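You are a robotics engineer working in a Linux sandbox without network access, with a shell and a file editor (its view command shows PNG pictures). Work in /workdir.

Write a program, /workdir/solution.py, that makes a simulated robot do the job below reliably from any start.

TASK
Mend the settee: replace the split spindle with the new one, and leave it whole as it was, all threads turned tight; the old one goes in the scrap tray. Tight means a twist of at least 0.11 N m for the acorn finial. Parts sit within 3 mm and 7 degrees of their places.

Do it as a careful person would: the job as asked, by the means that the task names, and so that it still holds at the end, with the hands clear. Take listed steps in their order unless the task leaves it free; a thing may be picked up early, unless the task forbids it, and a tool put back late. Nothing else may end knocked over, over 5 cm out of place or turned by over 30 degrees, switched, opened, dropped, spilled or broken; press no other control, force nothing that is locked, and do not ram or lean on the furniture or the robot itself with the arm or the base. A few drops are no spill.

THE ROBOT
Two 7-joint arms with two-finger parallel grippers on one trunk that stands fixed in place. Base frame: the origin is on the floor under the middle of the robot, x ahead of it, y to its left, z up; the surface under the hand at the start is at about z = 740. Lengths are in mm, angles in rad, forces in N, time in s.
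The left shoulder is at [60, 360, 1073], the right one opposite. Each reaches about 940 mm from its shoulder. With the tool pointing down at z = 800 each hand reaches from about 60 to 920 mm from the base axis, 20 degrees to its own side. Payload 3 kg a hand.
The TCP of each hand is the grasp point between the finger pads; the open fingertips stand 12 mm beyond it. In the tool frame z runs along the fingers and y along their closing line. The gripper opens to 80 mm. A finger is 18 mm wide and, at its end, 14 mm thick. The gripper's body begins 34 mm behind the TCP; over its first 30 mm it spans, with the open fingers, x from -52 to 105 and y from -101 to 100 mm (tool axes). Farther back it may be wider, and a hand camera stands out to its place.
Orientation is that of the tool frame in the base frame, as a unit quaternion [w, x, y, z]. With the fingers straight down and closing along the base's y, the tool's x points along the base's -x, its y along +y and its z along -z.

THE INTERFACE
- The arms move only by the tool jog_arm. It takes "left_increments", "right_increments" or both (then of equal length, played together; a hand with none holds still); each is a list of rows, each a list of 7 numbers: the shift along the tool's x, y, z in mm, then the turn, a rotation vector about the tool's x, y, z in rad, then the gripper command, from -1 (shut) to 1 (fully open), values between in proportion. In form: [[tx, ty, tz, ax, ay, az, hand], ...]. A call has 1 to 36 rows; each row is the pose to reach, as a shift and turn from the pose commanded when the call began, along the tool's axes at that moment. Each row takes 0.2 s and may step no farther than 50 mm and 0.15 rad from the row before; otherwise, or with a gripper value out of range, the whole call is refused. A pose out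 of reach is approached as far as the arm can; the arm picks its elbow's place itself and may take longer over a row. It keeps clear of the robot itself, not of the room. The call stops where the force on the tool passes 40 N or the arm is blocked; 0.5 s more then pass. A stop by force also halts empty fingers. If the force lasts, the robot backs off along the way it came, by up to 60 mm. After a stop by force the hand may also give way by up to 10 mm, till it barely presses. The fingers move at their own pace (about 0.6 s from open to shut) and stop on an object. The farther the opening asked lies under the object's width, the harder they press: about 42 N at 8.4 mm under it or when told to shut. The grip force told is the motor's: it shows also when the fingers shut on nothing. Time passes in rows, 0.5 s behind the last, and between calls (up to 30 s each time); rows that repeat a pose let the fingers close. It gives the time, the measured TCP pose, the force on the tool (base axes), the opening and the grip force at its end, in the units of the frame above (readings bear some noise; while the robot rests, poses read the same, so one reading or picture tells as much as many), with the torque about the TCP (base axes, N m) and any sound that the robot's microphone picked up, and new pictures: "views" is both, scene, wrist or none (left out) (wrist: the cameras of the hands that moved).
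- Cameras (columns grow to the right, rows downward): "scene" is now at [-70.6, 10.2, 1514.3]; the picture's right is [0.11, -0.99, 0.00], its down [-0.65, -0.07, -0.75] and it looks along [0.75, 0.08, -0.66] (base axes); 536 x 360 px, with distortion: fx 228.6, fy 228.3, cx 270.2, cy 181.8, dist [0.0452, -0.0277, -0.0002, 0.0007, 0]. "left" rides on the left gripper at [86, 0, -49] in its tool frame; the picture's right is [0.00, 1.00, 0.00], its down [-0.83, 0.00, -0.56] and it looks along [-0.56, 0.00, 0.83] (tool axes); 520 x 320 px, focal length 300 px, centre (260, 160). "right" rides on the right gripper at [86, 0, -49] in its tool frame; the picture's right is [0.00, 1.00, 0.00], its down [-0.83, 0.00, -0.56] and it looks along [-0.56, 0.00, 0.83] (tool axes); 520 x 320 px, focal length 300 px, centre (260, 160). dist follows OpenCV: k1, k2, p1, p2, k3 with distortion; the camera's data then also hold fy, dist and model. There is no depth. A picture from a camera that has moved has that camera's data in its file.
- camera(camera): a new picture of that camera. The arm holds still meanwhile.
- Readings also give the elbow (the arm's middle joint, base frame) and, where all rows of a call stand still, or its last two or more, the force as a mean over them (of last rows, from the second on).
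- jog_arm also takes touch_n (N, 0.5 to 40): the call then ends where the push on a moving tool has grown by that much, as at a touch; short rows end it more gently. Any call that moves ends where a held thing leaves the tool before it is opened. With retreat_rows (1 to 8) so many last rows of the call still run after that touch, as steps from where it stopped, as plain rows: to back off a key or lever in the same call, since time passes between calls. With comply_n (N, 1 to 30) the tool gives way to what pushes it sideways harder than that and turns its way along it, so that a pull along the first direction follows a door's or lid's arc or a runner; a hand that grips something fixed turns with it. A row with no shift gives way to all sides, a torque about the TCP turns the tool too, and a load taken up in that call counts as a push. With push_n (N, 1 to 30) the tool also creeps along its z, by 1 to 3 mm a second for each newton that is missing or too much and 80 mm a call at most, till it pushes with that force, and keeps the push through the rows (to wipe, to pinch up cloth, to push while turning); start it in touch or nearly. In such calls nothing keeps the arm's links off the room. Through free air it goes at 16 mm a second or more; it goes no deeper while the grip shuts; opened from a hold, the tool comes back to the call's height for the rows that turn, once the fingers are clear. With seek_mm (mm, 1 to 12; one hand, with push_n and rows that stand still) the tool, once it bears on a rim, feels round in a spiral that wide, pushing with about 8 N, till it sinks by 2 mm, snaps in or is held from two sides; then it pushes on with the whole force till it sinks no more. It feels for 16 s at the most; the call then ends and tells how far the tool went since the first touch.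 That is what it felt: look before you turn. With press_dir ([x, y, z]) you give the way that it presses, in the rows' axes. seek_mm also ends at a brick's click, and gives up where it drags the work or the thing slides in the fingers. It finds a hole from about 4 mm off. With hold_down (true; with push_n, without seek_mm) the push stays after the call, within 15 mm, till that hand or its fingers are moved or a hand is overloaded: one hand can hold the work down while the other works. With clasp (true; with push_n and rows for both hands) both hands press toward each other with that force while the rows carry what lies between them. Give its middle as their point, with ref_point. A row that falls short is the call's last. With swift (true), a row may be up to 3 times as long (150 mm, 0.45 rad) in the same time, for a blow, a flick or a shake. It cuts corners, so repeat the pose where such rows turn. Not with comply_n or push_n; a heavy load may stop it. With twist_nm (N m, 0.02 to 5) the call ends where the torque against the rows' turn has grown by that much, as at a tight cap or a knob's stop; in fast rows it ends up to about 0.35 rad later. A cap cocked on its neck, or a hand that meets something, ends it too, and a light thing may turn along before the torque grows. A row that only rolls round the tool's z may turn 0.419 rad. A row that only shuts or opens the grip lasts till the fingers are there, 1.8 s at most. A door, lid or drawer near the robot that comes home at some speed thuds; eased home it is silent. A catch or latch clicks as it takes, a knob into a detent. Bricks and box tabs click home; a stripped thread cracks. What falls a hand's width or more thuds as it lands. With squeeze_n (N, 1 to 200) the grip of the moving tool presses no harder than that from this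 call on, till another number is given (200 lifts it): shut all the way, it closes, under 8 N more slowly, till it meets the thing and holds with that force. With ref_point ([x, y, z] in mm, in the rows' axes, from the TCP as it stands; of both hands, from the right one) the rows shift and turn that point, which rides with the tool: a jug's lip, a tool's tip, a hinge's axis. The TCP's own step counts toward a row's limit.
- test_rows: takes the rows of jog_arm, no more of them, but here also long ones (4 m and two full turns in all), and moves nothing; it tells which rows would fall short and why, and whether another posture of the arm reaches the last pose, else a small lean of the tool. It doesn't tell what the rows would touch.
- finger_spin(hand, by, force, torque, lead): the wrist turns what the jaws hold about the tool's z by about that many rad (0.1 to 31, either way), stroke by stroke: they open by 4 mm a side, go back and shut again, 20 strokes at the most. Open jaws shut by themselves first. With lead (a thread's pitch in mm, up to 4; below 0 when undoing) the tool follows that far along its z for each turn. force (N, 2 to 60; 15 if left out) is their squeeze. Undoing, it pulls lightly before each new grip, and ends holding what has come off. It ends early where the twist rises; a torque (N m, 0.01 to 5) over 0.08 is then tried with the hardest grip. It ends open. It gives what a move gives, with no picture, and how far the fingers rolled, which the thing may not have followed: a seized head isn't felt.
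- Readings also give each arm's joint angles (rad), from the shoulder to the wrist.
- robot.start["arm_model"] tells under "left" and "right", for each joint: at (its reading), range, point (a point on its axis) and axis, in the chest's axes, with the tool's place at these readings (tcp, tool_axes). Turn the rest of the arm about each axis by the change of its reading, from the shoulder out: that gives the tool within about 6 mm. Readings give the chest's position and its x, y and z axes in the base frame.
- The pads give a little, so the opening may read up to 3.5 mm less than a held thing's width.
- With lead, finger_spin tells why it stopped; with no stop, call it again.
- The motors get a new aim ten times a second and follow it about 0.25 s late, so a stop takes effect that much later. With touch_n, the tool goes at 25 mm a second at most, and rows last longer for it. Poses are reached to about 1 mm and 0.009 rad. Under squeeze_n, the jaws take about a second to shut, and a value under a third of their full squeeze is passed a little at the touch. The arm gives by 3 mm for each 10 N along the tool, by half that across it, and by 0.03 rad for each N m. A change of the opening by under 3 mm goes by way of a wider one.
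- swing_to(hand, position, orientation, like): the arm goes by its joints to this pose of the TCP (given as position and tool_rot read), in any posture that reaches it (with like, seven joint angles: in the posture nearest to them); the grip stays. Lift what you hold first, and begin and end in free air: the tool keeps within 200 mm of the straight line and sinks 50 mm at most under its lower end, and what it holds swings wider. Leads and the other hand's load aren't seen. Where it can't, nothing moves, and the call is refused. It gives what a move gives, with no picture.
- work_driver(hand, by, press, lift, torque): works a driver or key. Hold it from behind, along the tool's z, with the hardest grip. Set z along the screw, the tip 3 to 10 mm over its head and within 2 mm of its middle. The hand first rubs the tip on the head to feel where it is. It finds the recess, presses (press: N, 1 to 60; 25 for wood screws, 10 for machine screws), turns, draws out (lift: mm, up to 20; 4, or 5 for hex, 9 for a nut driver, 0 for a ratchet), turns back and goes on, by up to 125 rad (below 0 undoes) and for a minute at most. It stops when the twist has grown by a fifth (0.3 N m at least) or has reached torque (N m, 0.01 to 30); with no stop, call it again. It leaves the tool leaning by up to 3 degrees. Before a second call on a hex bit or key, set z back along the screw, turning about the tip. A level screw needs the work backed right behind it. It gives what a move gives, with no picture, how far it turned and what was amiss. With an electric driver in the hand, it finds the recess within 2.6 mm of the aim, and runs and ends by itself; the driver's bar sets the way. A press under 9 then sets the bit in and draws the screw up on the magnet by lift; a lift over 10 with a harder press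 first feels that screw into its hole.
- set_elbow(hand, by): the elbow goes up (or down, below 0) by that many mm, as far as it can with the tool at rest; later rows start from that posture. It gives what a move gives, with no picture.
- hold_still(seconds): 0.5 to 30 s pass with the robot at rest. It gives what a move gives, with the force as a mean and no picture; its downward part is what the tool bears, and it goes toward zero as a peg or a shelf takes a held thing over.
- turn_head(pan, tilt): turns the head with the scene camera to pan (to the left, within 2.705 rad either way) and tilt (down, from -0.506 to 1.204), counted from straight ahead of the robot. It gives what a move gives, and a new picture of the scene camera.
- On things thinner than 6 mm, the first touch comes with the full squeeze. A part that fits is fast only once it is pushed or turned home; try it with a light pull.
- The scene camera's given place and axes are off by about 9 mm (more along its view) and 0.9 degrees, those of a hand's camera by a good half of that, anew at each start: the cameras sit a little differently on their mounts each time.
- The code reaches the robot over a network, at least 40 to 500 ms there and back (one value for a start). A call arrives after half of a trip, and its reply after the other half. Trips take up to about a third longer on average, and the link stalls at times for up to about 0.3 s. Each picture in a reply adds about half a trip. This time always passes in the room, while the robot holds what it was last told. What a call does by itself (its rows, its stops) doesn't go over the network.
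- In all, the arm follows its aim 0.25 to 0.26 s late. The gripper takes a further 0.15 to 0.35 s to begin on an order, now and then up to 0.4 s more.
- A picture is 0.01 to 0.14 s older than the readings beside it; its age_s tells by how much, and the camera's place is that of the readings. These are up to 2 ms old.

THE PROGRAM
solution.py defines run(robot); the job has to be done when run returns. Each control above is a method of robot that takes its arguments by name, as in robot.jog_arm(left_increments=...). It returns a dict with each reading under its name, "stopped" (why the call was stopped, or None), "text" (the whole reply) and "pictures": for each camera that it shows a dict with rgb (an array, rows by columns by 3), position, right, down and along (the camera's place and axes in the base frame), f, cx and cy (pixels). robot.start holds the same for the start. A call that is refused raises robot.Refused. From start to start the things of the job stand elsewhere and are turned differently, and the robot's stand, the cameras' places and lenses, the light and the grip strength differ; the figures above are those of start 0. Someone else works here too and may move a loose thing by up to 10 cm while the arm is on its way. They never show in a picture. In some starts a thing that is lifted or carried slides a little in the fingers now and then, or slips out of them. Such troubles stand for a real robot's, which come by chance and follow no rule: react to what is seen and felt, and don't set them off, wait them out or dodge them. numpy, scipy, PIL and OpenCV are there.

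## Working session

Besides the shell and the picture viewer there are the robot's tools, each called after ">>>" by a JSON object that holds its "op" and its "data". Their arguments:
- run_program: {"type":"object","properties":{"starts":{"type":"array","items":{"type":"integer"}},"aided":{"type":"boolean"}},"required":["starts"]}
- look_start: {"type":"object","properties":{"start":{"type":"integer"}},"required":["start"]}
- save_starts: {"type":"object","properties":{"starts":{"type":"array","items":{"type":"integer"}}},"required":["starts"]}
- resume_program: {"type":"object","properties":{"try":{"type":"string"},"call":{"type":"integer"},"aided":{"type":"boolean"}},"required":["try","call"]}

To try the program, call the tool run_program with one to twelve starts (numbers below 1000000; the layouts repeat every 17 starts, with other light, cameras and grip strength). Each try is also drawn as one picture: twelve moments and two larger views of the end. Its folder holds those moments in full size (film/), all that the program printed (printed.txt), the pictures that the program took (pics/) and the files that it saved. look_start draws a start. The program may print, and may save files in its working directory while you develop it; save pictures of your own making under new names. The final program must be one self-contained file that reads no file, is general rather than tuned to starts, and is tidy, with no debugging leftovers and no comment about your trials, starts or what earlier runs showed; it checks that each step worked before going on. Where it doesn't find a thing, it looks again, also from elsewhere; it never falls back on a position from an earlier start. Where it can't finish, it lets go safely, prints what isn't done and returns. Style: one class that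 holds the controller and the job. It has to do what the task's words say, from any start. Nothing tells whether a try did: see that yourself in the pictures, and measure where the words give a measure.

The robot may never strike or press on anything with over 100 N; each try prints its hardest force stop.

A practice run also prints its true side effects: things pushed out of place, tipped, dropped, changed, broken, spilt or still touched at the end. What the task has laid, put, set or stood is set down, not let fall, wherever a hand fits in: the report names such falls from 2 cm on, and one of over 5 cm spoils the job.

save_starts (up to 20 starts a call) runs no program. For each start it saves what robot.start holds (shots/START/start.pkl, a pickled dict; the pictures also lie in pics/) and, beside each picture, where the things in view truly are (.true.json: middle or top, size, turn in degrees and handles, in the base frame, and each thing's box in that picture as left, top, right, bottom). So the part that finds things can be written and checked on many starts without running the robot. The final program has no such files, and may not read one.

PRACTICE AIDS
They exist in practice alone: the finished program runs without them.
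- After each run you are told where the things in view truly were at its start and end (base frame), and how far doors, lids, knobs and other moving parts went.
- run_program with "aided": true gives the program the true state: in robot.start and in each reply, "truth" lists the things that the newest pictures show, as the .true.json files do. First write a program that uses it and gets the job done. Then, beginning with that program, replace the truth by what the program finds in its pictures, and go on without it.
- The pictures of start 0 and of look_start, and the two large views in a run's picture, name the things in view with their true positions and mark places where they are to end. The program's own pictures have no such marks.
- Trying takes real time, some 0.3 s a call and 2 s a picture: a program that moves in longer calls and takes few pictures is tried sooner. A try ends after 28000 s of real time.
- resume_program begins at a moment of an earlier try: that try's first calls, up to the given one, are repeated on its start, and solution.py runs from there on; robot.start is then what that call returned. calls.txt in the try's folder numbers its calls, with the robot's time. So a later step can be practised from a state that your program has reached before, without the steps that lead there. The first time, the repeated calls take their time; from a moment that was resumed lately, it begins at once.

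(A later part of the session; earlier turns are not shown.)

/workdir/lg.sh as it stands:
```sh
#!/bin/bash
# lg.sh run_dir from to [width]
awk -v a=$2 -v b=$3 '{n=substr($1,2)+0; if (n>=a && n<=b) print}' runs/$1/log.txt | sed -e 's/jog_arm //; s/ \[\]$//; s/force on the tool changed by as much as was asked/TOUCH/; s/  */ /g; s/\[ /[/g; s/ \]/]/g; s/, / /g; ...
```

```bash
cd /workdir; for s in 1025 1031; do echo == $s; grep "TROUBLE:\|===== [a-z]\|INJECT\|EXAMINED\|stopped\|REFUSED" runs/037_start$s/log.txt | sed 's/  */ /g' | cut -c1-230 | tail -n +7; done
```

```text
== 1025
#150 t325 r11.7 ===== swing the arm rest aside state saved
#180 t372 r12.7 EXAMINED split spindle True [ 642.6 -211.7 752.4] tilt 90 local [234.5 22.3 13.4] [('split spindle', [643.0, -212.0, 754.0], 90)]
#180 t372 r12.7 ===== put the split spindle in the scrap tray state saved
#194 t393 r13.1 REFUSED swing_to it found no way there; nothing moved
#194 t393 r13.1 TROUBLE: Refused('it found no way there; nothing moved') ['round', 'bring_over_seat', 'bring_over_seat', 'go', 'call', 'call', 'g', 'call', '_answer']
#203 t412 r13.8 TROUBLE: RuntimeError('no hand can get there') ['round', 'set_down', 'choose']
#212 t429 r14.3 TROUBLE: RuntimeError('no hand can get there') ['round', 'set_down', 'choose']
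#221 t448 r14.9 TROUBLE: RuntimeError('no hand can get there') ['round', 'set_down', 'choose']
#231 t467 r15.4 TROUBLE: RuntimeError('no hand can get there') ['round', 'set_down', 'choose']
#240 t483 r15.9 TROUBLE: RuntimeError('no hand can get there') ['round', 'set_down', 'choose']
== 1031
#141 t332 r14.0 ===== swing the arm rest aside state saved
#171 t388 r15.3 EXAMINED split spindle True [ 601.4 -251.9 752.6] tilt 90 local [211.9 63. 13.4] [('split spindle', [601.0, -252.0, 754.0], 90)]
#171 t388 r15.3 ===== put the split spindle in the scrap tray state saved
#181 t407 r15.7 INJECT drop ['new spindle'] from [586.9 154.8 888.9] local [-163.2 -94.9 149.7] 0
#183 t411 r15.7 TROUBLE: RuntimeError('x') ['round', 'bring_over_seat', 'bring_over_seat', 'go']
#199 t441 r16.3 EXAMINED new spindle True [586.7 154.9 773.9] tilt 0 local [-163.8 -94.4 34.7] [('spindle', [587.0, 155.0, 774.0], 0)]
#209 t465 r16.8 INJECT drop ['new spindle'] from [514.4 -36.1 935.4] local [ 40.5 -94.9 196.2] 3
#211 t468 r16.9 TROUBLE: RuntimeError('x') ['round', 'bring_over_seat', 'bring_over_seat', 'go']
#228 t501 r17.7 EXAMINED new spindle True [494.5 -94.4 747.9] tilt 90 local [102.2 -93.1 8.7] [('spindle', [494.0, -95.0, 750.0], 90), ('split spindle', [601.0, -252.0, 754.0], 90)]
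#253 t543 r18.7 EXAMINED new spindle True [380.7 -87.8 748.2] tilt 90 local [ 136. -201.9 9.1] [('spindle', [380.0, -88.0, 750.0], 90)]
#292 t607 r20.6 ===== fit the new spindle state saved
#319 t656 r22.3 ===== put the arm rest back state saved
#334 t683 r22.9 ===== press the crest rail down state saved
#344 t707 r23.2 INJECT drop ['right finial'] from [527.2 -8.9 943.6] local [ 11.9 -91.4 204.4] 4
#346 t710 r23.3 TROUBLE: RuntimeError('x') ['round', 'bring_over_seat', 'bring_over_seat', 'go']
#363 t743 r23.9 EXAMINED right finial False [767.1 491.6 757.8] tilt 0 local [-541.4 -50. 18.6] []
#369 t755 r24.1 EXAMINED right finial False [746. 434. 752.1] tilt 135 local [-480.1 -48.8 12.9] []
#379 t776 r24.8 EXAMINED right finial False [932. -82. 753.2] tilt 90 local [-66.7 311.7 14. ] []
#390 t796 r25.3 EXAMINED right finial False [876.3 60.6 752.8] tilt 90 local [-179.4 208.1 13.7] []
#400 t818 r25.8 EXAMINED right finial False [920. 14. 753.2] tilt 90 local [-151.8 265.7 14. ] []
#417 t860 r27.3 EXAMINED right finial True [582.3 -93.6 752.4] tilt 135 local [ 71. -10. 13.3] [('acorn finial', [583.0, -94.0, 755.0], 141)]
#454 t957 r30.1 EXAMINED right finial True [582.7 -77.1 751.4] tilt 135 local [178.5 -18.3 12.3] [('acorn finial', [582.0, -75.0, 755.0], 117)]
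#457 t982 r30.4 TROUBLE: RuntimeError('the right finial is not where it was') ['round', 'fetch', 'move_aside', 'pick_up', 'reach_for', 'reach_for']
#475 t1019 r31.9 EXAMINED right finial True [581.1 -76.2 753.6] tilt 90 local [178.2 -20.4 14.4] [('acorn finial', [582.0, -75.0, 755.0], 117)]
#482 t1051 r32.3 TROUBLE: RuntimeError('the right finial is not where it was') ['round', 'fetch', 'move_aside', 'pick_up', 'reach_for', 'reach_for']
#500 t1088 r33.7 EXAMINED right finial True [581.3 -75.9 752.6] tilt 135 local [177.9 -20.1 13.5] [('acorn finial', [582.0, -75.0, 755.0], 117)]
#508 t1123 r34.1 TROUBLE: RuntimeError('the right finial is not where it was') ['round', 'fetch', 'move_aside', 'pick_up', 'reach_for', 'reach_for']
#525 t1156 r35.4 EXAMINED right finial True [583.1 -77.2 750.5] tilt 135 local [178.3 -18.4 11.4] [('acorn finial', [582.0, -75.0, 755.0], 117)]
#533 t1190 r35.9 TROUBLE: RuntimeError('the right finial is not where it was') ['round', 'fetch', 'move_aside', 'pick_up', 'reach_for', 'reach_for']
#550 t1225 r37.0 EXAMINED right finial True [582.4 -76.2 752.4] tilt 135 local [177.9 -18.9 13.3] [('acorn finial', [582.0, -75.0, 755.0], 117)]
#558 t1259 r37.5 TROUBLE: RuntimeError('the right finial is not where it was') ['round', 'fetch', 'move_aside', 'pick_up', 'reach_for', 'reach_for']
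```

```bash
cd /workdir; ./lg.sh 037_start1025 181 212 220; echo; ./lg.sh 037_start1031 446 483 220
```

```text
#181 t376 r12.7 grasp new spindle left [625.6 168.4 778.9] closing -45 z [-0.4 -0.4 -0.83] op 33
#184 t381 r12.8 refit 1v 0.2s settee 0.67 | new spindle [625.4 169.1 772.9] m0.82/121
#189 t387 r12.9 left [625.1 169.6 777.5] F [1.0 -0.5 -0.1] T [-0.02 0.0 -0.04] op 33.0 w1.70 
#190 t388 r13.0 left [625.3 169.4 777.8] F [-0.9 -0.2 -0.3] T [-0.01 -0.02 0.0] op 17.7 w1.70 
#191 t390 r13.0 left [625.9 168.5 858.7] F [-0.4 -0.2 -1.1] T [0.02 0.01 0.01] op 17.7 w1.64 
#191 t390 r13.0 route 4 legs 0.6s
#194 t393 r13.1 REFUSED swing_to it found no way there; nothing moved
#194 t393 r13.1 TROUBLE: Refused('it found no way there; nothing moved') ['round' 'bring_over_seat' 'bring_over_seat' 'go' 'call' 'call' 'g' 'call' '_answer']
#194 t393 r13.1 ===== TROUBLE state saved
#195 t396 r13.2 left [457.0 224.9 1094.1] F [0.1 -0.3 -0.5] T [0.03 0.02 0.05] op 17.7 w1.58 
#197 t402 r13.4 TRUE in hand spindle [1.4 0.4 3.8] tilt 27 est [2.7 0. 4.1] tilt 27.4
#197 t402 r13.4 refit 1v 0.5s settee 0.96 | settee [584.1 16.4 739.1] r[0. 0. -80.9] m0.96/358
#199 t405 r13.5 TRUE in hand spindle [1.9 0.2 3.4] tilt 5 est [2.7 0. 4.1] tilt 4.6
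#199 t405 r13.5 refit 2v 0.9s settee 0.92 | settee [584.1 16.4 739.1] r[0. 0. -80.7] m0.91/998 | crest rail d[-0. 0. 6.2] r[0. -2.7 0.] m0.94/227 | right bobbin d[0. 0. 2.1] m0.81/85 | right arm rest d[0.4 1.3 0.4] r[3.4
#201 t410 r13.6 TRUE in hand spindle [1.4 -0. 4.1] tilt 48 est [2.7 0. 4.1] tilt 47.7
#203 t412 r13.7 TRUE in hand spindle [2. -1. 4.] tilt 56 est [2.7 0. 4.1] tilt 56.2
#203 t412 r13.8 TROUBLE: RuntimeError('no hand can get there') ['round' 'set_down' 'choose']
#203 t412 r13.8 ===== TROUBLE state saved
#204 t417 r13.9 left [442.9 -84.6 1190.7] F [0.5 0.3 -0.1] T [-0.02 -0.01 0.0] op 17.7 w-1.19 
#206 t419 r13.9 TRUE in hand spindle [1.3 -0.3 3.7] tilt 42 est [2.7 0. 4.1] tilt 41.6
#206 t419 r14.0 refit 1v 0.2s settee 0.97 | settee [584.3 16.5 739.1] r[0. 0. -80.8] m0.97/271
#208 t422 r14.0 TRUE in hand spindle [1.9 0.1 3.7] tilt 5 est [2.7 0. 4.1] tilt 4.6
#208 t422 r14.0 refit 2v 0.9s settee 0.92 | settee [584.1 16.6 739.1] r[0. 0. -80.8] m0.91/911 | crest rail d[-0. 0. 6.] r[0. -2.8 0.] m0.96/270 | right bobbin d[0. 0. 2.] m0.76/75 | right arm rest d[0.4 1.2 0.3] r[3.6 4
#210 t426 r14.2 TRUE in hand spindle [1. -0.3 4.] tilt 48 est [2.7 0. 4.1] tilt 47.6
#212 t429 r14.2 TRUE in hand spindle [1.5 -0.2 4.5] tilt 56 est [2.7 0. 4.1] tilt 56.3
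#212 t429 r14.3 TROUBLE: RuntimeError('no hand can get there') ['round' 'set_down' 'choose']
#212 t429 r14.3 ===== TROUBLE state saved

#446 t940 r29.3 search_part 2v right finial 5.1s [(0.68 array([584. -76. 752.])) (0.03 array([596. 164. 753.])) (0.03 array([584. 200. 753.])) (0.0 array([554. 194. 753.]))]
#446 t940 r29.3 search_part 2v right finial 0.6s [(0.0 array([661. 206. 843.]))]
#448 t947 r29.3 route 2 legs 0.1s
#451 t952 r29.4 route 2 legs 0.2s
#454 t957 r29.5 search_part 3v right finial 1.4s [(0.74 array([590. -73. 753.]))]
#454 t957 r29.5 refit 3v 0.9s settee 0.59 | right finial [588.3 -72. 755.4] r[-14.8 89.1 14.8] m0.44/141
#454 t957 r29.5 refit 3v 0.5s settee 0.59 | right finial [581.4 -76.7 753.] r[106.1 35.4 -106.] m0.62/139
#454 t957 r29.5 refit 3v 0.4s settee 0.59 | right finial [582.7 -77.1 751.4] r[119.8 84.5 -49.3] m0.72/139
#454 t957 r29.5 refit 3v 0.8s settee 0.59 | right finial [582.8 -77.2 751.1] r[109.9 93.7 -45.3] m0.67/138
#454 t957 r29.5 refit 3v 0.8s settee 0.59 | right finial [582.4 -73.6 760.2] m0.27/135
#454 t957 r29.5 refit 3v 0.4s settee 0.59 | right finial [588.7 -70.1 753.5] r[-35.6 84.8 35.6] m0.38/142
#454 t957 r29.5 refit 3v 0.4s settee 0.59 | right finial [582.3 -76.8 751.9] r[130.3 72.7 -53.7] m0.69/142
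#454 t957 r29.5 refit 3v 0.4s settee 0.59 | right finial [585.4 -83.4 752.4] r[49.9 79.6 -49.9] m0.28/143
#454 t957 r29.5 refit 3v 0.6s settee 0.59 | right finial [582. -78.1 752.4] r[90.2 52.9 -90.2] m0.50/142
#454 t957 r29.6 refit 3v 1.0s settee 0.60 | right finial [588.1 -70.7 752.4] r[-49.7 79.7 49.8] m0.42/143
#454 t957 r29.6 refit 3v 0.7s settee 0.59 | right finial [589.3 -74.2 749.6] r[-4.2 135.2 1.8] m0.41/126
#454 t957 r29.6 refit 3v 0.9s settee 0.59 | right finial [588.4 -71.1 752.1] r[-24.5 133.4 10.1] m0.41/134
#454 t957 r29.6 refit 3v 0.9s settee 0.59 | right finial [583.5 -76.3 752.7] r[60.7 123.7 -25.] m0.57/140
#454 t957 r29.6 refit 3v 0.7s settee 0.59 | right finial [579.5 -75.4 754.] r[-126.5 1.7 126.5] m0.46/139
#454 t957 r29.6 refit 3v 1.6s settee 0.59 | right finial [574.4 -73.6 752.1] r[-116.9 19.6 117.] m0.32/141
#454 t957 r29.7 refit 3v 1.2s settee 0.60 | right finial [581.5 -76.8 752.7] r[109.2 31.3 -109.1] m0.67/138
#454 t957 r29.7 refit 3v 1.2s settee 0.59 | right finial [590. -74.1 755.] r[-3.1 90. 3.1] m0.39/140
#454 t957 r29.7 refit 3v 1.3s settee 0.59 | right finial [583.8 -82.2 752.4] r[66.1 71.3 -66.1] m0.28/146
#454 t957 r29.7 refit 3v 1.3s settee 0.59 | right finial [584.5 -68.3 753.6] r[-66.5 71. 66.5] m0.32/144
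#454 t957 r29.7 refit 3v 0.8s settee 0.59 | right finial [585.7 -69.3 751.5] r[-64.6 122.1 26.6] m0.38/139
#454 t957 r29.7 refit 3v 0.9s settee 0.59 | right finial [588.1 -76.2 749.] r[21.9 133.8 -9.] m0.45/135
#454 t957 r29.8 refit 3v 1.2s settee 0.59 | right finial [581.2 -76.6 751.9] r[152. 39.2 -62.6] m0.53/141
#454 t957 r29.8 refit 3v 1.0s settee 0.59 | right finial [588.9 -82.6 753.7] r[35. 85. -35.] m0.29/141
#454 t957 r29.8 refit 3v 1.0s settee 0.59 | right finial [582.7 -77. 752.2] r[81.9 113.6 -33.7] m0.57/135
#454 t957 r29.8 refit 3v 1.2s settee 0.59 | right finial [578.4 -75.3 751.1] r[163.8 9.5 -67.5] m0.28/146
#454 t957 r29.8 refit 3v 1.1s settee 0.59 | right finial [591.2 -77.2 754.6] r[11.9 89.4 -11.9] m0.33/140
#454 t957 r29.9 refit 3v 1.4s settee 0.60 | right finial [587.6 -70.9 752.7] r[-39.6 130.4 16.3] m0.41/138
#454 t957 r29.9 refit 3v 1.6s settee 0.59 | right finial [577.1 -68.2 753.2] r[-99.5 43.2 99.6] m0.23/148
#454 t957 r29.9 refit 3v 1.9s settee 0.60 | right finial [581.5 -67.1 752.7] r[-97.7 103.4 40.3] m0.29/145
#454 t957 r30.0 refit 3v 2.1s settee 0.59 | right finial [580.9 -66.6 753.2] r[-80.9 60.9 81.] m0.33/148
#454 t957 r30.0 refit 3v 2.3s settee 0.59 | right finial [579.4 -66.4 753.] r[-119.8 84.4 49.4] m0.30/150
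#454 t957 r30.0 refit 3v 2.3s settee 0.59 | right finial [579.3 -66.9 752.6] r[-141.9 56.9 58.5] m0.25/144
#454 t957 r30.1 refit 3v 2.2s settee 0.59 | right finial [577. -74.2 749.8] r[-158.4 25.2 65.2] m0.28/150
#454 t957 r30.1 EXAMINED right finial True [582.7 -77.1 751.4] tilt 135 local [178.5 -18.3 12.3] [('acorn finial' [582.0 -75.0 755.0] 117)]
#454 t957 r30.1 crowding right finial 0p 0.0s {0.0: 12}
#454 t957 r30.2 grasp right finial left [582.7 -77.1 756.] closing -20 z [0.22 0.61 -0.76] op 42
#457 t982 r30.4 refit 1v 0.2s settee 0.10 | right finial [581.2 -78.1 751.4] r[120.9 83.3 -49.8] m0.48/99
#457 t982 r30.4 TROUBLE: RuntimeError('the right finial is not where it was') ['round' 'fetch' 'move_aside' 'pick_up' 'reach_for' 'reach_for']
#457 t982 r30.4 ===== TROUBLE state saved
#459 t987 r30.4 left [555.2 -149.9 847.5] F [0.0 0.1 0.0] T [-0.05 0.02 -0.02] op 47.5 w0.05 
#461 t990 r30.4 refit 1v 0.6s settee 0.87 | settee [664.8 82.4 739.2] r[-0. -0. -111.1] m0.83/350
#463 t994 r30.5 refit 2v 1.7s settee 0.87 | settee [664.5 82.6 739.2] r[-0. -0. -111.2] m0.84/822 | crest rail d[0. 0. 0.2] r[0. -0. 0.] m0.95/298 | right bobbin d[0. 0. 0.2] m0.77/91 | right arm rest d[0.4 -0.7 0.] r[-0
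#467 t1002 r30.8 search_part 2v right finial 11.1s [(0.66 array([590. -82. 753.])) (0.28 array([566. 224. 753.])) (0.14 array([572. 188. 752.])) (0.11 array([596. 218. 752.]))]
#467 t1002 r30.8 search_part 2v right finial 0.7s [(0.0 array([661. 206. 843.]))]
#469 t1009 r30.9 route 2 legs 0.8s
#472 t1015 r31.0 route 2 legs 0.2s
#475 t1019 r31.0 search_part 3v right finial 0.8s [(0.75 array([590. -73. 753.]))]
#475 t1019 r31.0 refit 3v 0.8s settee 0.61 | right finial [588.3 -72.5 754.] r[-15.4 89.1 15.4] m0.38/144
#475 t1019 r31.0 refit 3v 0.6s settee 0.61 | right finial [582.5 -74.7 757.7] m0.41/135
#475 t1019 r31.0 refit 3v 0.6s settee 0.61 | right finial [581.6 -76.7 751.7] r[128. 75.4 -52.8] m0.66/142
#475 t1019 r31.1 refit 3v 0.7s settee 0.61 | right finial [585. -82.8 751.6] r[48.4 80.3 -48.4] m0.29/149
#475 t1019 r31.1 refit 3v 0.7s settee 0.61 | right finial [582.2 -77.3 751.8] r[106.2 96.8 -43.8] m0.52/139
#475 t1019 r31.1 refit 3v 0.5s settee 0.62 | right finial [581.1 -76.2 753.6] r[102.5 39.8 -102.5] m0.70/143
#475 t1019 r31.1 refit 3v 0.5s settee 0.61 | right finial [587.3 -70.5 753.4] r[-34. 85.3 33.9] m0.39/147
#475 t1019 r31.1 refit 3v 0.9s settee 0.61 | right finial [581.7 -76.6 751.5] r[126.9 76.7 -52.3] m0.66/139
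#475 t1019 r31.1 refit 3v 1.1s settee 0.62 | right finial [587.8 -72. 749.4] r[-30.4 132.4 12.5] m0.51/135
#475 t1019 r31.1 refit 3v 0.7s settee 0.61 | right finial [591. -77.2 754.] r[13.6 89.3 -13.6] m0.35/142
#475 t1019 r31.2 refit 3v 1.1s settee 0.61 | right finial [583.3 -75.6 753.6] r[61.2 123.5 -25.2] m0.50/144
#475 t1019 r31.2 refit 3v 1.4s settee 0.61 | right finial [586.4 -70.4 750.9] r[-52.6 78.4 52.6] m0.42/144
#475 t1019 r31.2 refit 3v 1.9s settee 0.62 | right finial [574.3 -73.7 752.7] r[-117.4 19. 117.4] m0.23/150
#475 t1019 r31.2 refit 3v 2.0s settee 0.61 | right finial [586.6 -82.5 751.1] r[36.9 84.4 -36.9] m0.22/146
#475 t1019 r31.3 refit 3v 2.2s settee 0.61 | right finial [590.2 -73.3 754.3] r[4.8 89.9 -4.8] m0.26/145
#475 t1019 r31.3 refit 3v 2.1s settee 0.61 | right finial [583.3 -80.8 751.8] r[67.3 70.5 -67.3] m0.31/146
#475 t1019 r31.3 refit 3v 1.6s settee 0.61 | right finial [581.2 -76.4 751.8] r[152.4 38.5 -62.8] m0.46/146
#475 t1019 r31.4 refit 3v 1.7s settee 0.61 | right finial [587.7 -75.5 750.3] r[22.1 133.7 -9.1] m0.37/137
#475 t1019 r31.4 refit 3v 1.6s settee 0.61 | right finial [571.9 -74.6 753.8] r[-125.7 3.5 125.7] m0.24/152
#475 t1019 r31.4 refit 3v 1.5s settee 0.61 | right finial [588.3 -72.9 749.6] r[-9.7 134.9 4.] m0.36/135
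#475 t1019 r31.4 refit 3v 1.5s settee 0.61 | right finial [575.5 -68.5 753.5] r[-98.2 44.7 98.2] m0.27/151
#475 t1019 r31.5 refit 3v 1.5s settee 0.61 | right finial [582.7 -77.3 752.3] r[83.4 112.7 -34.4] m0.50/138
#475 t1019 r31.5 refit 3v 1.5s settee 0.61 | right finial [580.9 -76.3 753.7] r[109.3 31.1 -109.3] m0.58/142
#475 t1019 r31.5 refit 3v 1.7s settee 0.61 | right finial [584.6 -68.5 750.5] r[-72.9 118.3 30.] m0.38/140
#475 t1019 r31.6 refit 3v 2.3s settee 0.61 | right finial [581.5 -77.2 752.5] r[95.3 47.8 -95.3] m0.53/147
#475 t1019 r31.6 refit 3v 2.3s settee 0.61 | right finial [578.7 -66.5 752.7] r[-140. 59.7 57.7] m0.23/145
#475 t1019 r31.6 refit 3v 2.4s settee 0.62 | right finial [587.2 -70.9 750.1] r[-41.2 130. 17.] m0.50/136
#475 t1019 r31.7 refit 3v 2.4s settee 0.61 | right finial [584.1 -68.7 752.] r[-66. 71.4 66.] m0.36/146
#475 t1019 r31.7 refit 3v 2.6s settee 0.61 | right finial [580.9 -66.8 752.8] r[-83.1 59.1 83.1] m0.32/152
#475 t1019 r31.8 refit 3v 2.8s settee 0.61 | right finial [578. -75.1 751.3] r[165.8 2.4 -68.3] m0.23/142
#475 t1019 r31.8 refit 3v 2.5s settee 0.61 | right finial [576.1 -74. 749.6] r[-158.8 24. 65.5] m0.24/152
#475 t1019 r31.8 refit 3v 2.3s settee 0.61 | right finial [579.1 -67.5 752.4] r[-118.1 86.1 48.7] m0.26/145
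#475 t1019 r31.9 refit 3v 1.7s settee 0.61 | right finial [583.6 -68.7 751.7] r[-95.8 104.7 39.5] m0.27/142
#475 t1019 r31.9 EXAMINED right finial True [581.1 -76.2 753.6] tilt 90 local [178.2 -20.4 14.4] [('acorn finial' [582.0 -75.0 755.0] 117)]
#475 t1019 r31.9 crowding right finial 0p 0.0s {0.0: 12}
#479 t1044 r32.1 crowding right finial 0p 0.0s {0.0: 12}
#479 t1044 r32.2 grasp right finial left [581.1 -76.2 757.1] closing -48 z [0.55 0.51 -0.66] op 42
#482 t1051 r32.3 refit 1v 0.2s settee 0.09 | right finial [580.2 -78.3 753.6] r[99.6 43.2 -99.6] m0.46/105
#482 t1051 r32.3 TROUBLE: RuntimeError('the right finial is not where it was') ['round' 'fetch' 'move_aside' 'pick_up' 'reach_for' 'reach_for']
#482 t1051 r32.3 ===== TROUBLE state saved
```

```bash
cd /workdir; cat src/d_vision.py; cat show.py; cat plan.py
```

```text
# ---------------------------------------------------------------------------- pictures

View = namedtuple("View", "camera rgb tone cues pose focal centre dist blinds")


def colour_cues(rgb):
    """Maps, from 0 to 1, of blue, yellow, wood, paper, dark lines, bare table and all but that."""
    rgb = cv2.GaussianBlur(rgb, (0, 0), 0.7) + 8
    greyish = np.ptp(rgb, axis=2) < 0.3 * rgb.max(2)
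    cast = np.median(unit(rgb[greyish]), axis=0) if greyish.any() else np.ones(3)
    red, green, blue = np.moveaxis(rgb / cast, 2, 0)
    chroma = (blue - red) / (blue + red)
    light = rgb.mean(2)
    bright = np.log(light / np.median(light))
    shade = 1 - light / cv2.morphologyEx(light, cv2.MORPH_CLOSE, np.ones((17, 17)))
    busy = np.max([np.abs(chroma) / 0.06, shade / 0.12, np.abs(bright) / 0.45], axis=0)
    cues = {"blue": (chroma - 0.07) / 0.09,
            "yellow": np.minimum(-chroma - 0.25, (green - blue) / (green + blue) - 0.17) / 0.1,
            "wood": (-chroma - 0.08) / 0.12,
            "paper": np.minimum(bright / 0.5, 2 - np.abs(chroma) / 0.08),
            "dark": shade / 0.5,
            "bare": 2 - busy,
            "busy": busy - 1}
    return {name: np.clip(cue, 0, 1).astype(np.float32) for name, cue in cues.items()}


def make_view(camera, picture, blinds=()):
    """A picture with its camera's data; blinds are pieces that block the sight."""
    rgb = picture["rgb"].astype(np.float32)
    axes = np.column_stack([picture["right"], picture["down"], picture["along"]])
    return View(camera, rgb, rgb[..., 2] - rgb[..., 0], colour_cues(rgb),
                frame(picture["position"], Rotation.from_matrix(axes).as_matrix()),
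                np.array([picture["f"], picture.get("fy", picture["f"])]),
                np.array([picture["cx"], picture["cy"]]) - 0.5,
                np.array(picture.get("dist", np.zeros(5)), float), list(blinds))


def project(view, points):
    """The pixels of points; those behind the camera fall far outside the picture."""
    local = (np.asarray(points, float) - view.pose[:3, 3]) @ view.pose[:3, :3]
    flat = local[..., :2] / np.maximum(local[..., 2:], 1e-3)
    if view.dist.any():
        r2 = np.minimum((flat ** 2).sum(-1, keepdims=True), 2.5)
        flat = flat * (1 + view.dist[0] * r2 + view.dist[1] * r2 ** 2 + view.dist[4] * r2 ** 3)
    return flat * view.focal + view.centre


def rays(view, pixels):
    """The directions in which pixels look."""
    flat = (np.asarray(pixels, float).reshape(-1, 2) - view.centre) / view.focal
    if view.dist.any():
        flat = cv2.undistortPoints(flat[:, None], np.eye(3), view.dist)[:, 0]
    return np.column_stack([flat, np.ones(len(flat))]) @ view.pose[:3, :3].T


def in_picture(view, pixels, border=0):
    rows, columns = view.tone.shape
    return ((pixels >= border) & (pixels <= np.array([columns, rows]) - 1 - border)).all(-1)


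def sample(image, pixels):
    return ndimage.map_coordinates(image, [pixels[..., 1], pixels[..., 0]], order=1, mode="nearest")


def first_hits(eye, ways, pieces):
    """For each ray, the number of the piece that it meets first (or -1), and how far along."""
    which, depth = np.full(len(ways), -1), np.full(len(ways), np.inf)
    for number, piece in enumerate(pieces):
        R = piece.pose[:3, :3]
        local = ways @ R + 1e-12
        start = np.broadcast_to((eye - piece.pose[:3, 3]) @ R, local.shape)
        a, b = (piece.shape.low - start) / local, (piece.shape.high - start) / local
        enter, leave = np.minimum(a, b).max(1), np.maximum(a, b).min(1)
        near = np.flatnonzero((enter < leave) & (enter > 0) & (enter < depth))
        along = enter[near, None] + (leave - enter)[near, None] * np.linspace(0, 1, 20)
        inside = piece.shape.holds(start[near, None] + along[..., None] * local[near, None])
        met = np.where(inside, along, np.inf).min(1)
        nearer = met < depth[near]
        which[near[nearer]], depth[near[nearer]] = number, met[nearer]
    return which, depth


@lru_cache(None)
def body_of(name):
    return vertices([Piece(name, *part) for part in PARTS[name]])


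def right_way_up(name, grasp):
    """A grasp on a part; the end of a spindle that is nearer the fingertips counts as its foot."""
    return frame(R=turn(x=np.pi)) @ grasp if "spindle" in name and grasp[2, 2] > 0 else grasp


def attitudes(name):
    """How a turned part can rest on a level surface: the height of its origin, and its turn."""
    tilts, headings = (FINIAL_TILTS, COMPASS) if "finial" in name else ((0, np.pi / 2), COMPASS / 2)
    turns = [np.eye(3)] + [turn(z=a) @ turn(y=tilt) for tilt, a in product(tilts[1:], headings)]
    return [(-(body_of(name) @ R[2]).min(), R) for R in turns]


def touchdowns(name, grasp, ways):
    """Tool poses, one for each (heading, lean), in which a held part touches down on the origin."""
    poses = [tool_at((0, 0, 0), *way) for way in ways]
    bodies = [apply(pose @ inv(grasp), body_of(name)) for pose in poses]
    return np.array([frame(-np.append(body.mean(0)[:2], body[:, 2].min())) @ pose
                     for pose, body in zip(poses, bodies)])


def vertices(pieces):
    return np.vstack([apply(piece.pose, piece.shape.rings.reshape(-1, 3)) for piece in pieces])


def covered(view, pieces):
    """A mask of the pixels that the pieces and the view's blinds cover, with a small margin."""
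    mask = np.zeros(view.tone.shape, np.uint8)
    for piece in list(pieces) + view.blinds:
        corners = vertices([piece])
        if ((corners - view.pose[:3, 3]) @ view.pose[:3, 2]).min() > 1:
            hull = cv2.convexHull(np.clip(project(view, corners), -9e3, 9e3).astype(np.int32))
            cv2.fillConvexPoly(mask, hull, 1)
    return cv2.dilate(mask, np.ones((9, 9))) > 0


def sweep(views, marks, places, turns, known=()):
    """The best score of the marks at each place, and the turn that gives it.

    Pixels covered by the known pieces have no say.
    """
    sums = np.zeros((2, len(marks), len(turns), len(places)), np.float32)
    for view in views:
        free = np.pad(~covered(view, known), 1)
        for m, (cue, _, points) in enumerate(marks):
            maps = np.array([np.pad(view.cues[cue], 1) * free, free])
            for t, R in enumerate(turns):
                pixels = project(view, places + (points @ R.T)[:, None]) + 1.5
                column, row = np.clip(pixels, 0, np.array(free.shape[::-1]) - 1).astype(int).T
                sums[:, m, t] += maps[:, row, column].mean(2)
    scores = np.tensordot([weight for _, weight, _ in marks], sums[0] / (sums[1] + 0.3), 1)
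    return scores.max(0), np.array(turns)[scores.argmax(0)]


def peaks(views, marks, places, turns, known=(), count=1):
    """The best scores of a sweep, well apart from each other, each with its pose."""
    scores, best_turns = sweep(views, marks, places, turns, known)
    found = []
    for _ in range(count):
        k = scores.argmax()
        found.append((scores[k], frame(places[k], best_turns[k])))
        scores[norm(places - places[k], axis=1) < 50] = -np.inf
    return found


def rim_edges(piece, eye):
    """The mesh edges that lie on a piece's outline, as pairs of vertex numbers."""
    rings = piece.shape.rings
    eye = (eye - piece.pose[:3, 3]) @ piece.pose[:3, :3]
    normals = np.cross(np.roll(rings, -1, 1)[:-1] - rings[:-1], rings[1:] - rings[:-1])
    faces = np.vstack([eye[2] < rings[:1, :, 2], ((eye - rings[:-1]) * normals).sum(-1) > 0,
                       eye[2] > rings[-1:, :, 2]])
    number = np.arange(rings[..., 0].size).reshape(rings.shape[:2])
    around = faces[:-1] != faces[1:]
    upward = (faces != np.roll(faces, 1, 1))[1:-1]
    return np.vstack([np.column_stack([number[around], np.roll(number, -1, 1)[around]]),
                      np.column_stack([number[:-1][upward], number[1:][upward]])])


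def outline(view, pieces, spacing=2.5):
    """Points on the model's visible colour edges.

    Each has its mesh edge, its share along that, its pixel, the outward normal there,
    the number of its piece, and the sign of the step in tone from outside to inside.
    """
    eye = view.pose[:3, 3]
    starts = np.cumsum([0] + [piece.shape.rings[..., 0].size for piece in pieces])
    found = [rim_edges(piece, eye) + start for piece, start in zip(pieces, starts)]
    edges = np.vstack(found)
    owner = np.repeat(np.arange(len(pieces)), [len(part) for part in found])
    corners = vertices(pieces)
    span = np.diff(project(view, corners[edges]), axis=1)[:, 0]
    total = np.cumsum(np.minimum(norm(span, axis=1), 900))
    marks = np.arange(spacing / 2, total[-1], spacing)
    k = np.searchsorted(total, marks)
    share = ((total[k] - marks) / np.diff(total, prepend=0)[k])[:, None]
    pixels = project(view, corners[edges[k, 0]] * share + corners[edges[k, 1]] * (1 - share))
    keep = in_picture(view, pixels, 4)
    k, share, pixels = k[keep], share[keep], pixels[keep]
    normals = unit(span[k]) @ [[0, 1], [-1, 0]]
    beside = pixels + np.array([-3.0, -0.8, 0.8, 3.0])[:, None, None] * normals
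    scene = list(pieces) + view.blinds
    hits = first_hits(eye, rays(view, beside), scene)[0].reshape(4, -1)
    flip = hits[1] != owner[k]
    normals[flip], hits[:, flip] = -normals[flip], hits[::-1, flip]
    paint = np.array([piece.paint for piece in scene] + [PLAIN])[hits]
    keep = ((hits[1] == owner[k]) & (paint[1] != paint[2]) & (paint != HIDDEN).all(0)
            & (paint[0] == paint[1]) & (paint[2] == paint[3]))
    return (edges[k][keep], share[keep], pixels[keep], normals[keep], owner[k][keep],
            np.sign(paint[1] - paint[2])[keep])


def edge_offsets(view, pixels, normals, signs, reach):
    """How far out along each normal the expected step in tone lies, and how strong it is."""
    steps = np.arange(-reach - 3, reach + 3.1, 0.5)
    line = pixels[:, None] + steps[:, None] * normals[:, None]
    across = (normals @ [[0, 1], [-1, 0]])[:, None]
    tone = sum(sample(view.tone, line + side * across) for side in (-1, 0, 1)) / 3
    slope = -2 * signs[:, None] * ndimage.gaussian_filter1d(tone, 1.6, axis=1, order=1)
    merit = slope * np.exp(-0.5 * (steps / reach) ** 2)
    k = merit[:, 6:-6].argmax(1) + 6
    before, peak, after = (slope[np.arange(len(k)), k + side] for side in (-1, 0, 1))
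    nudge = np.clip(0.5 * (before - after) / np.minimum(before - 2 * peak + after, -1e-6), -1, 1)
    real = peak + 0.05 * np.abs(peak) >= np.maximum(before, after)
    return steps[k] + 0.5 * nudge, np.where(real, peak, 0)


Fit = namedtuple("Fit", "x found expected")


def fit_model(build, spread, reaches):
    """Find the numbers x, each within about its spread of 0, for which the model matches.

    build(x) gives the pieces and the views.  The result counts, for each name of a piece,
    the outline points that were expected and those that were found.
    """
    def misfits(x):
        pieces, views = build(x)
        corners, out = vertices(pieces), []
        for view, (edges, share, normals, seen) in zip(views, matches):
            points = corners[edges[:, 0]] * share + corners[edges[:, 1]] * (1 - share)
            out.append(((project(view, points) - seen) * normals).sum(1))
        return np.concatenate(out)

    x = np.zeros(len(spread))
    for reach in reaches:
        (pieces, views), matches, strengths, names = build(x), [], [], []
        for view in views:
            edges, share, pixels, normals, owner, signs = outline(view, pieces)
            offset, strength = edge_offsets(view, pixels, normals, signs, reach)
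            matches.append((edges, share, normals, pixels + offset[:, None] * normals))
            strengths.extend(strength)
            names.extend(pieces[number].name for number in owner)
        trust = np.clip((np.array(strengths) - 2.5) / 8, 0, 1)
        for _ in range(3):
            miss = misfits(x)
            slopes = np.column_stack([misfits(x + 0.01 * step) - miss
                                      for step in np.diag(spread)]) / 0.01
            weight = trust / (1 + (miss / (0.3 * reach)) ** 2) / (0.5 * reach) ** 2
            x = x - spread * np.linalg.solve((slopes.T * weight) @ slopes + np.eye(len(x)),
                                             slopes.T @ (weight * miss) + x / spread)
    good = (np.array(strengths) > 3.5) & (np.abs(misfits(x)) < 1.5)
    return Fit(x, Counter(name for name, found in zip(names, good) if found), Counter(names))


def match(fit, *names):
    """The share of the named things' outline that was found."""
    return sum(fit.found[name] for name in names) / (sum(fit.expected[name] for name in names) + 5)


from lib import *
class Off(Mender):
    def __init__(s, shot):
        s.poses, s.parents, s.hand, s._tool = dict(shot['poses']), dict(shot['parents']), shot['hand'], shot['tool']
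        s.table = 740.; s.holder=None; s.sheet=[]
    def tool(s, hand): return s._tool
def shots(run): return pickle.load(open(f'/workdir/runs/{run}/shots.pkl','rb'))
def draw(shot, poses=None, scale=2, overlay=True):
    m = Off(shot)
    if poses: m.poses = poses
    v = view_of(shot); img = cv2.resize(shot['view']['rgb'], None, fx=scale, fy=scale, interpolation=cv2.INTER_CUBIC)[..., ::-1].copy()
    if overlay and m.parents:
        v = m.mounted([v])[0]
        e, sh, px, nm, ow, sg = outline(v, m.others([]))
        for p in px: cv2.circle(img, tuple(int(round(c)) for c in (p + .5) * scale), 1, (0, 0, 255), -1)
    cv2.putText(img, str(shot['n']), (5, 20), 0, 0.7, (0, 255, 0), 2)
    return img
def sheet(imgs, cols, name):
    h = max(i.shape[0] for i in imgs); w = max(i.shape[1] for i in imgs)
    out = np.zeros((h * -(-len(imgs) // cols), w * cols, 3), np.uint8)
    for k, i in enumerate(imgs): out[k // cols * h:k // cols * h + i.shape[0], k % cols * w:k % cols * w + i.shape[1]] = i
    cv2.imwrite(f'/workdir/v/{name}.png', out)
if __name__ == '__main__':
    S = shots(sys.argv[1]); ns = [int(a) for a in sys.argv[2].split(',')]
    scale = float(sys.argv[3]) if len(sys.argv) > 3 else 1.5
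    sheet([draw(min(S, key=lambda s: abs(s['n'] - n)), scale=scale, overlay=len(sys.argv) < 5) for n in ns], 2 if scale > 1.2 else 3, 'show')
"""kinematic stand-in for the robot, to check planning on all layouts"""
from lib import *
import inspect as insp, traceback
class Dummy:
    class Refused(Exception): pass
    def __init__(s, start): s.start = start
class AllFound(dict):
    def __missing__(s, k): return 100
class Plan(Mender):
    def __init__(s, n, verbose=0):
        st = pickle.load(open(f'shots/{n}/start.pkl', 'rb')); s.verbose = verbose; s.n = n
        super().__init__(Dummy(st)); s.now = dict(st); s.calls = 0; s.pics = 0; s.worst = []
    def put(s, hand, T):
        q, e = s.solve(hand, [T])
        if e[0] < 0.03: s.worst.append(('ease', round(float(e[0]), 2), [f.function for f in insp.stack()[2:7]]))
        x, y, z, w = Rotation.from_matrix(T[:3, :3]).as_quat()
        s.now[f'{hand}_position'] = T[:3, 3].copy(); s.now[f'{hand}_tool_rot'] = [w, x, y, z]; s.now[f'{hand}_joint angles'] = q[0]
    def call(s, control, **a):
        s.calls += 1; h = s.hand; s.now['text'] = ''; stack = [f.function for f in insp.stack()[1:8]]
        stopped = None
        if control == 'swing_to':
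            w, x, y, z = a['orientation']; s.put(h, frame(a['position'], Rotation.from_quat([x, y, z, w]).as_matrix()))
        elif control == 'hold_still':
            s.now[f"{h}_wrist_force"] = [0, 0, -4 if 'set_on_post' in stack else 0]
        elif control == 'jog_arm':
            rows = np.array(a[f'{h}_increments']); assert len(rows) <= 36
            d = np.diff(np.vstack([np.zeros(7), rows]), axis=0); assert norm(d[:, :3], axis=1).max() <= 50
            if 'roll' in stack or 'regrip' in stack:
                q6 = s.now[f'{h}_joint angles'][6]; w0 = s.wrist(); s.put(h, s.aims[h] @ nudge(rows[-1][:6]))
            else: s.put(h, s.aims[h] @ nudge(rows[-1][:6]))
            op = (rows[-1][6] + 1) * 40
            if op < 1:
                tcp = s.tool(h)[:3, 3]
                near = min([n for n in s.parents if n not in ('settee', 'scrap tray')], key=lambda n: gaps(tcp[None], 0, s.pieces([n]))[0])
                if gaps(tcp[None], 0, s.pieces([near]))[0] < 4:
                    op = 27 if 'finial' in near else 25.4 if 'arm rest' in near else 21 if 'rail' in near else 17.8
            s.now[f'{h}_opening'] = op
            s.now[f'{h}_ft_torque'] = [0, 0, 0.14]; s.now[f"{h}_wrist_force"] = [0, 0, 10]
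            if 'twist_nm' in a: stopped = 'twist'
            if 'touch_n' in a and s.expect_touch(stack, a, rows): stopped = 'touch'
        s.now['stopped'] = stopped
        return stopped
    def expect_touch(s, stack, a, rows):
        return ('set_down' in stack and a['touch_n'] == 2.5) or ('set_on_post' in stack and a['touch_n'] == 4)
    def picture(s, camera=None):
        s.pics += 1
        return View('left camera', None, None, None, np.eye(4), None, None, None, [])
    def refit(s, views, spreads, reaches=None): return Fit(0, AllFound(), AllFound())
    def leave_finial(s, name):
        super().leave_finial(name); st = [f.function for f in insp.stack()]
        z = 2.0 if 'ease_far_finial' in st else 0.0
        s.poses[name] = raised(SEATS[name], z); return z
    def setup(s):
        T = truth(s.n); s.T = T; return T
    def survey(s):
        T = truth(s.n); c = T['settee seat']; s.parents = {}; s.poses = {f'{k} camera': np.eye(4) for k in ('scene', *HANDS)}
        pose = frame((*c['centre'][:2], 740), turn(z=np.radians(c['yaw'])))
        s.note('settee', pose)
        for name, seat in SEATS.items(): s.note(name, pose @ seat, 'settee')
        split = 'right' if apply(inv(pose), T['split spindle']['centre'])[0] > 0 else 'left'; sound = 'left' if split == 'right' else 'right'
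        s.use('right'); s.go(HOMES['right']); s.use('left'); s.go(HOMES['left'])
        s.sign, s.socket = SIDES[split], SEATS[f"{split} spindle"]
        s.arm_rest, s.bobbin = f"{split} arm rest", f"{split} bobbin"
        s.finial, s.far_finial = f"{split} finial", f"{sound} finial"
        s.note("split spindle", s.where(f"{split} spindle"), "settee"); del s.parents[f"{split} spindle"]
        s.first_place = s.where("settee")
        t = T['doll scrap tray']; s.note('scrap tray', frame((*t['top'][:2], 740), turn(z=np.radians(t['yaw']))))
        s.note('new spindle', frame(T['spindle']['centre']))
        x, y = [(884,275),(820,425),(828,375),(836,325),(820,275),(825,220),(876,175),(804,225),(796,225),(852,200),(828,225),(820,175),(868,275),(812,125),(924,150),(828,425),(860,150)][s.n]
        s.sheet = [Piece("sheet", SHEET, HIDDEN, frame((x - 10, y, 740)) @ SHEET_LEAN)]
    def hold_settee(s, f):
        super().hold_settee(f); T = inv(s.where('settee')) @ s.tool(s.holder); top = tool_at(apply(s.where("settee"), SEATS[f][:3, 3]), 0)
        s.worst.append((f[0], int(np.degrees(heading_of(T[:3, 2]))), round(float(np.arccos(-T[2, 2])), 2), int(hand_gaps([s.tool(s.holder)], 0, [Piece("hand", HAND_SWEEP, HIDDEN, top)])[0])))
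    def follow_tray(s, views): return True
    def examine(s, name, guess):
        s.nearer_hand(guess[:3, 3]); s.look_around(guess[:3, 3], 230, (-0.55, 0.75), (0, 1.35), (0.55, 0.75))
        if 'finial' in name: s.note(name, raised(guess, 740 - s.foot_of(name)[2]))
        return True
    def follow_settee(s, views, spreads=None): return True
    def mounted(s, views, poses=None): return views
    def review(s):
        r = super().review()
        st = [f.function for f in insp.stack()]
        if 'swing_arm_rest_home' in st: s.poses[s.arm_rest] = SEATS[s.arm_rest].copy()
        return r
    def choose(s, options, opening, costs=0.0, hands=None, **limits):
        k = super().choose(options, opening, costs, hands, **limits)
        st = [f.function for f in insp.stack()[1:4]]
        if s.verbose and 'look' not in st: print('   ', st[:2], s.hand, k, s.rate(s.hand, [options[k]], opening, 0.0, **limits).round(2), s.solve(s.hand, options[k])[1].min().round(2))
        return k
import lib
def fake_sweep(views, marks, places, turns, known=()):
    x, y = places[:, 0], places[:, 1]
    if marks is CLUTTER_MARKS: return 0 * x, None
    return ((x > 360) & (y > -340) & (y < 380) & (x < 800)).astype(float), None
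lib.sweep = fake_sweep
def one(n, verbose=0):
    m = Plan(n, verbose); t = time.time(); hands = []
    for text, step in m.steps():
        try: step(); hands.append(m.hand[0])
        except Exception as e:
            print(n, 'FAIL', text, repr(e), [f.name for f in traceback.extract_tb(e.__traceback__)][1:]); return m
    print(n, 'ok', m.calls, m.pics, ''.join(hands), f'{time.time() - t:.0f}s', m.worst[:3]); return m
if __name__ == '__main__':
    v = 'v' in sys.argv
    for n in [int(a) for a in sys.argv[1:] if a != 'v'] or range(17): one(n, v)
```

```bash
cd /workdir; for s in 1022 1027 1029 1024 1026; do echo == $s; grep "TROUBLE:\|INJECT\|EXAMINED new\|stopped\|REFUSED" runs/037_start$s/log.txt | sed 's/  */ /g' | cut -c1-200 | sed -n 2,9p; done; ls runs/037_start1022 runs/037_start1027 runs/037_start1029 | grep state | tr '\n' ' '
```

```text
== 1022
#187 t452 r15.6 INJECT drop ['new spindle'] from [496.7 60.9 878.6] local [148.3 -86.7 139. ] 1
#189 t455 r15.6 TROUBLE: RuntimeError('x') ['round', 'bring_over_seat', 'bring_over_seat', 'go']
#206 t486 r16.3 EXAMINED new spindle True [495.4 62.1 773.8] tilt 0 local [148.3 -88.4 34.2] [('spindle', [496.0, 62.0, 774.0], 0)]
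#218 t510 r16.7 INJECT drop ['new spindle'] from [527.1 63.8 911.8] local [126.2 -65.7 172.2] 1
#220 t514 r16.9 TROUBLE: RuntimeError('x') ['round', 'bring_over_seat', 'bring_over_seat', 'go']
#237 t545 r17.8 EXAMINED new spindle False [ 641. -184.6 749.4] tilt 90 local [238.2 183.7 9.8] [('split spindle', [582.0, -154.0, 754.0], 90)]
#244 t561 r18.2 EXAMINED new spindle False [568.5 294.3 748.2] tilt 90 local [ -74.5 -186.2 8.6] []
#250 t578 r18.5 EXAMINED new spindle False [571.4 304.6 750. ] tilt 90 local [ -84.1 -190.9 10.4] []
== 1027
#191 t373 r14.4 INJECT drop ['new spindle'] from [621. 208.8 885.9] local [-187.8 -79. 146.5] 4
#193 t376 r14.5 TROUBLE: RuntimeError('x') ['round', 'bring_over_seat', 'bring_over_seat', 'go']
#209 t402 r15.1 EXAMINED new spindle True [629.4 155. 748.4] tilt 90 local [-140.3 -51.7 9. ] [('spindle', [629.0, 155.0, 750.0], 90)]
#242 t452 r16.5 EXAMINED new spindle True [629.5 154.8 747.9] tilt 90 local [-163.5 -111.4 8.5] [('spindle', [629.0, 155.0, 750.0], 90)]
#265 t487 r17.4 EXAMINED new spindle True [359.3 -77.7 749.2] tilt 90 local [ 170.3 -236.5 9.8] [('spindle', [359.0, -78.0, 749.0], 90)]
#291 t531 r18.8 INJECT drop ['new spindle'] from [521.7 -85.3 914. ] local [121.9 -72.4 174.6] 1
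#293 t534 r19.0 TROUBLE: RuntimeError('x') ['round', 'bring_over_seat', 'bring_over_seat', 'go']
#311 t564 r20.0 EXAMINED new spindle False [840.7 91.4 747.9] tilt 90 local [-152.6 167.7 8.5] []
== 1029
#180 t377 r12.2 INJECT drop ['new spindle'] from [741.7 92.1 867.8] local [-127.3 155.6 128.5] 4
#182 t381 r12.3 TROUBLE: RuntimeError('x') ['round', 'bring_over_seat', 'bring_over_seat', 'go']
#203 t417 r12.9 EXAMINED new spindle True [721.1 95.1 773.1] tilt 0 local [-134.8 134.2 33.8] [('spindle', [721.0, 95.0, 774.0], 0)]
#215 t439 r13.3 INJECT drop ['new spindle'] from [701.5 106.7 898.6] local [-149.3 116.5 159.3] 4
#217 t443 r13.3 TROUBLE: RuntimeError('x') ['round', 'bring_over_seat', 'bring_over_seat', 'go']
#235 t474 r14.0 EXAMINED new spindle False [886.8 -25.3 749.1] tilt 90 local [ 9.6 279.4 9.8] [('spindle', [825.0, 85.0, 750.0], 90)]
#242 t486 r14.4 EXAMINED new spindle False [590.9 154.7 749.6] tilt 90 local [-213.7 14.6 10.3] []
#248 t501 r14.8 EXAMINED new spindle False [600.5 150.4 749.3] tilt 90 local [-207.9 23.4 10. ] []
== 1024
#186 t406 r12.0 INJECT drop ['new spindle'] from [649.6 -69.1 946.2] local [ 73.7 172.4 206.8] 4
#188 t410 r12.1 TROUBLE: RuntimeError('x') ['round', 'bring_over_seat', 'bring_over_seat', 'go']
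#206 t446 r12.7 EXAMINED new spindle True [ 574.2 -178.3 748.8] tilt 90 local [183.5 97.4 9.3] [('spindle', [574.0, -178.0, 750.0], 90), ('split spindle', [688.0, -103.0, 754.0], 90)]
#232 t496 r13.7 EXAMINED new spindle True [ 412.2 -269.8 748.6] tilt 90 local [274.6 -64.8 9.2] [('spindle', [412.0, -270.0, 750.0], 90)]
#244 t518 r14.2 INJECT drop ['new spindle'] from [ 362.5 -251.4 949.4] local [ 256.1 -114.4 210. ] 4
#246 t522 r14.3 TROUBLE: RuntimeError('x') ['round', 'bring_over_seat', 'bring_over_seat', 'go']
#262 t556 r15.0 EXAMINED new spindle False [ 380. -478. 773.4] tilt 0 local [481.9 -98.8 34. ] []
#268 t564 r15.1 EXAMINED new spindle False [ 386. -496. 748.9] tilt 90 local [499.9 -92.9 9.5] []
== 1026
#205 t421 r14.8 INJECT drop ['new spindle'] from [ 562.2 -136.7 885.9] local [ 86.3 -78.2 146.7] 2
#207 t424 r14.9 TROUBLE: RuntimeError('x') ['round', 'bring_over_seat', 'bring_over_seat', 'go']
#224 t457 r15.7 EXAMINED new spindle False [597.7 103.3 748.4] tilt 90 local [-152.2 -123.1 9.2] []
#230 t471 r16.2 EXAMINED new spindle False [628.8 71.5 747.9] tilt 90 local [-132.3 -83.3 8.7] []
#237 t488 r16.6 EXAMINED new spindle False [620.8 91.5 748.7] tilt 90 local [-148.6 -97.4 9.5] []
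#243 t502 r17.0 EXAMINED new spindle False [621.9 90. 748.7] tilt 90 local [-147.6 -95.8 9.5] []
#249 t518 r17.5 EXAMINED new spindle False [598.7 102.4 749.2] tilt 90 local [-151.7 -121.8 10. ] []
#256 t535 r17.8 EXAMINED new spindle False [ 734. -358. 748.7] tilt 90 local [239.1 156.7 9.5] [('split spindle', [684.0, -320.0, 754.0], 90)]
state_123.pkl state_148.pkl state_175.pkl state_189.pkl state_216.pkl state_220.pkl state_36.pkl state_424.pkl state_491.pkl state_609.pkl state_65.pkl state_679.pkl state_744.pkl state_122.pkl state_148.pkl state_180.pkl state_193.pkl state_289.pkl state_293.pkl state_37.pkl state_469.pkl state_549.pkl state_63.pkl state_768.pkl state_830.pkl state_997.pkl state_120.pkl state_143.pkl state_168.pkl state_182.pkl state_214.pkl state_217.pkl state_341.pkl state_36.pkl state_362.pkl state_383.pkl state_406.pkl state_429.pkl state_64.pkl 
```

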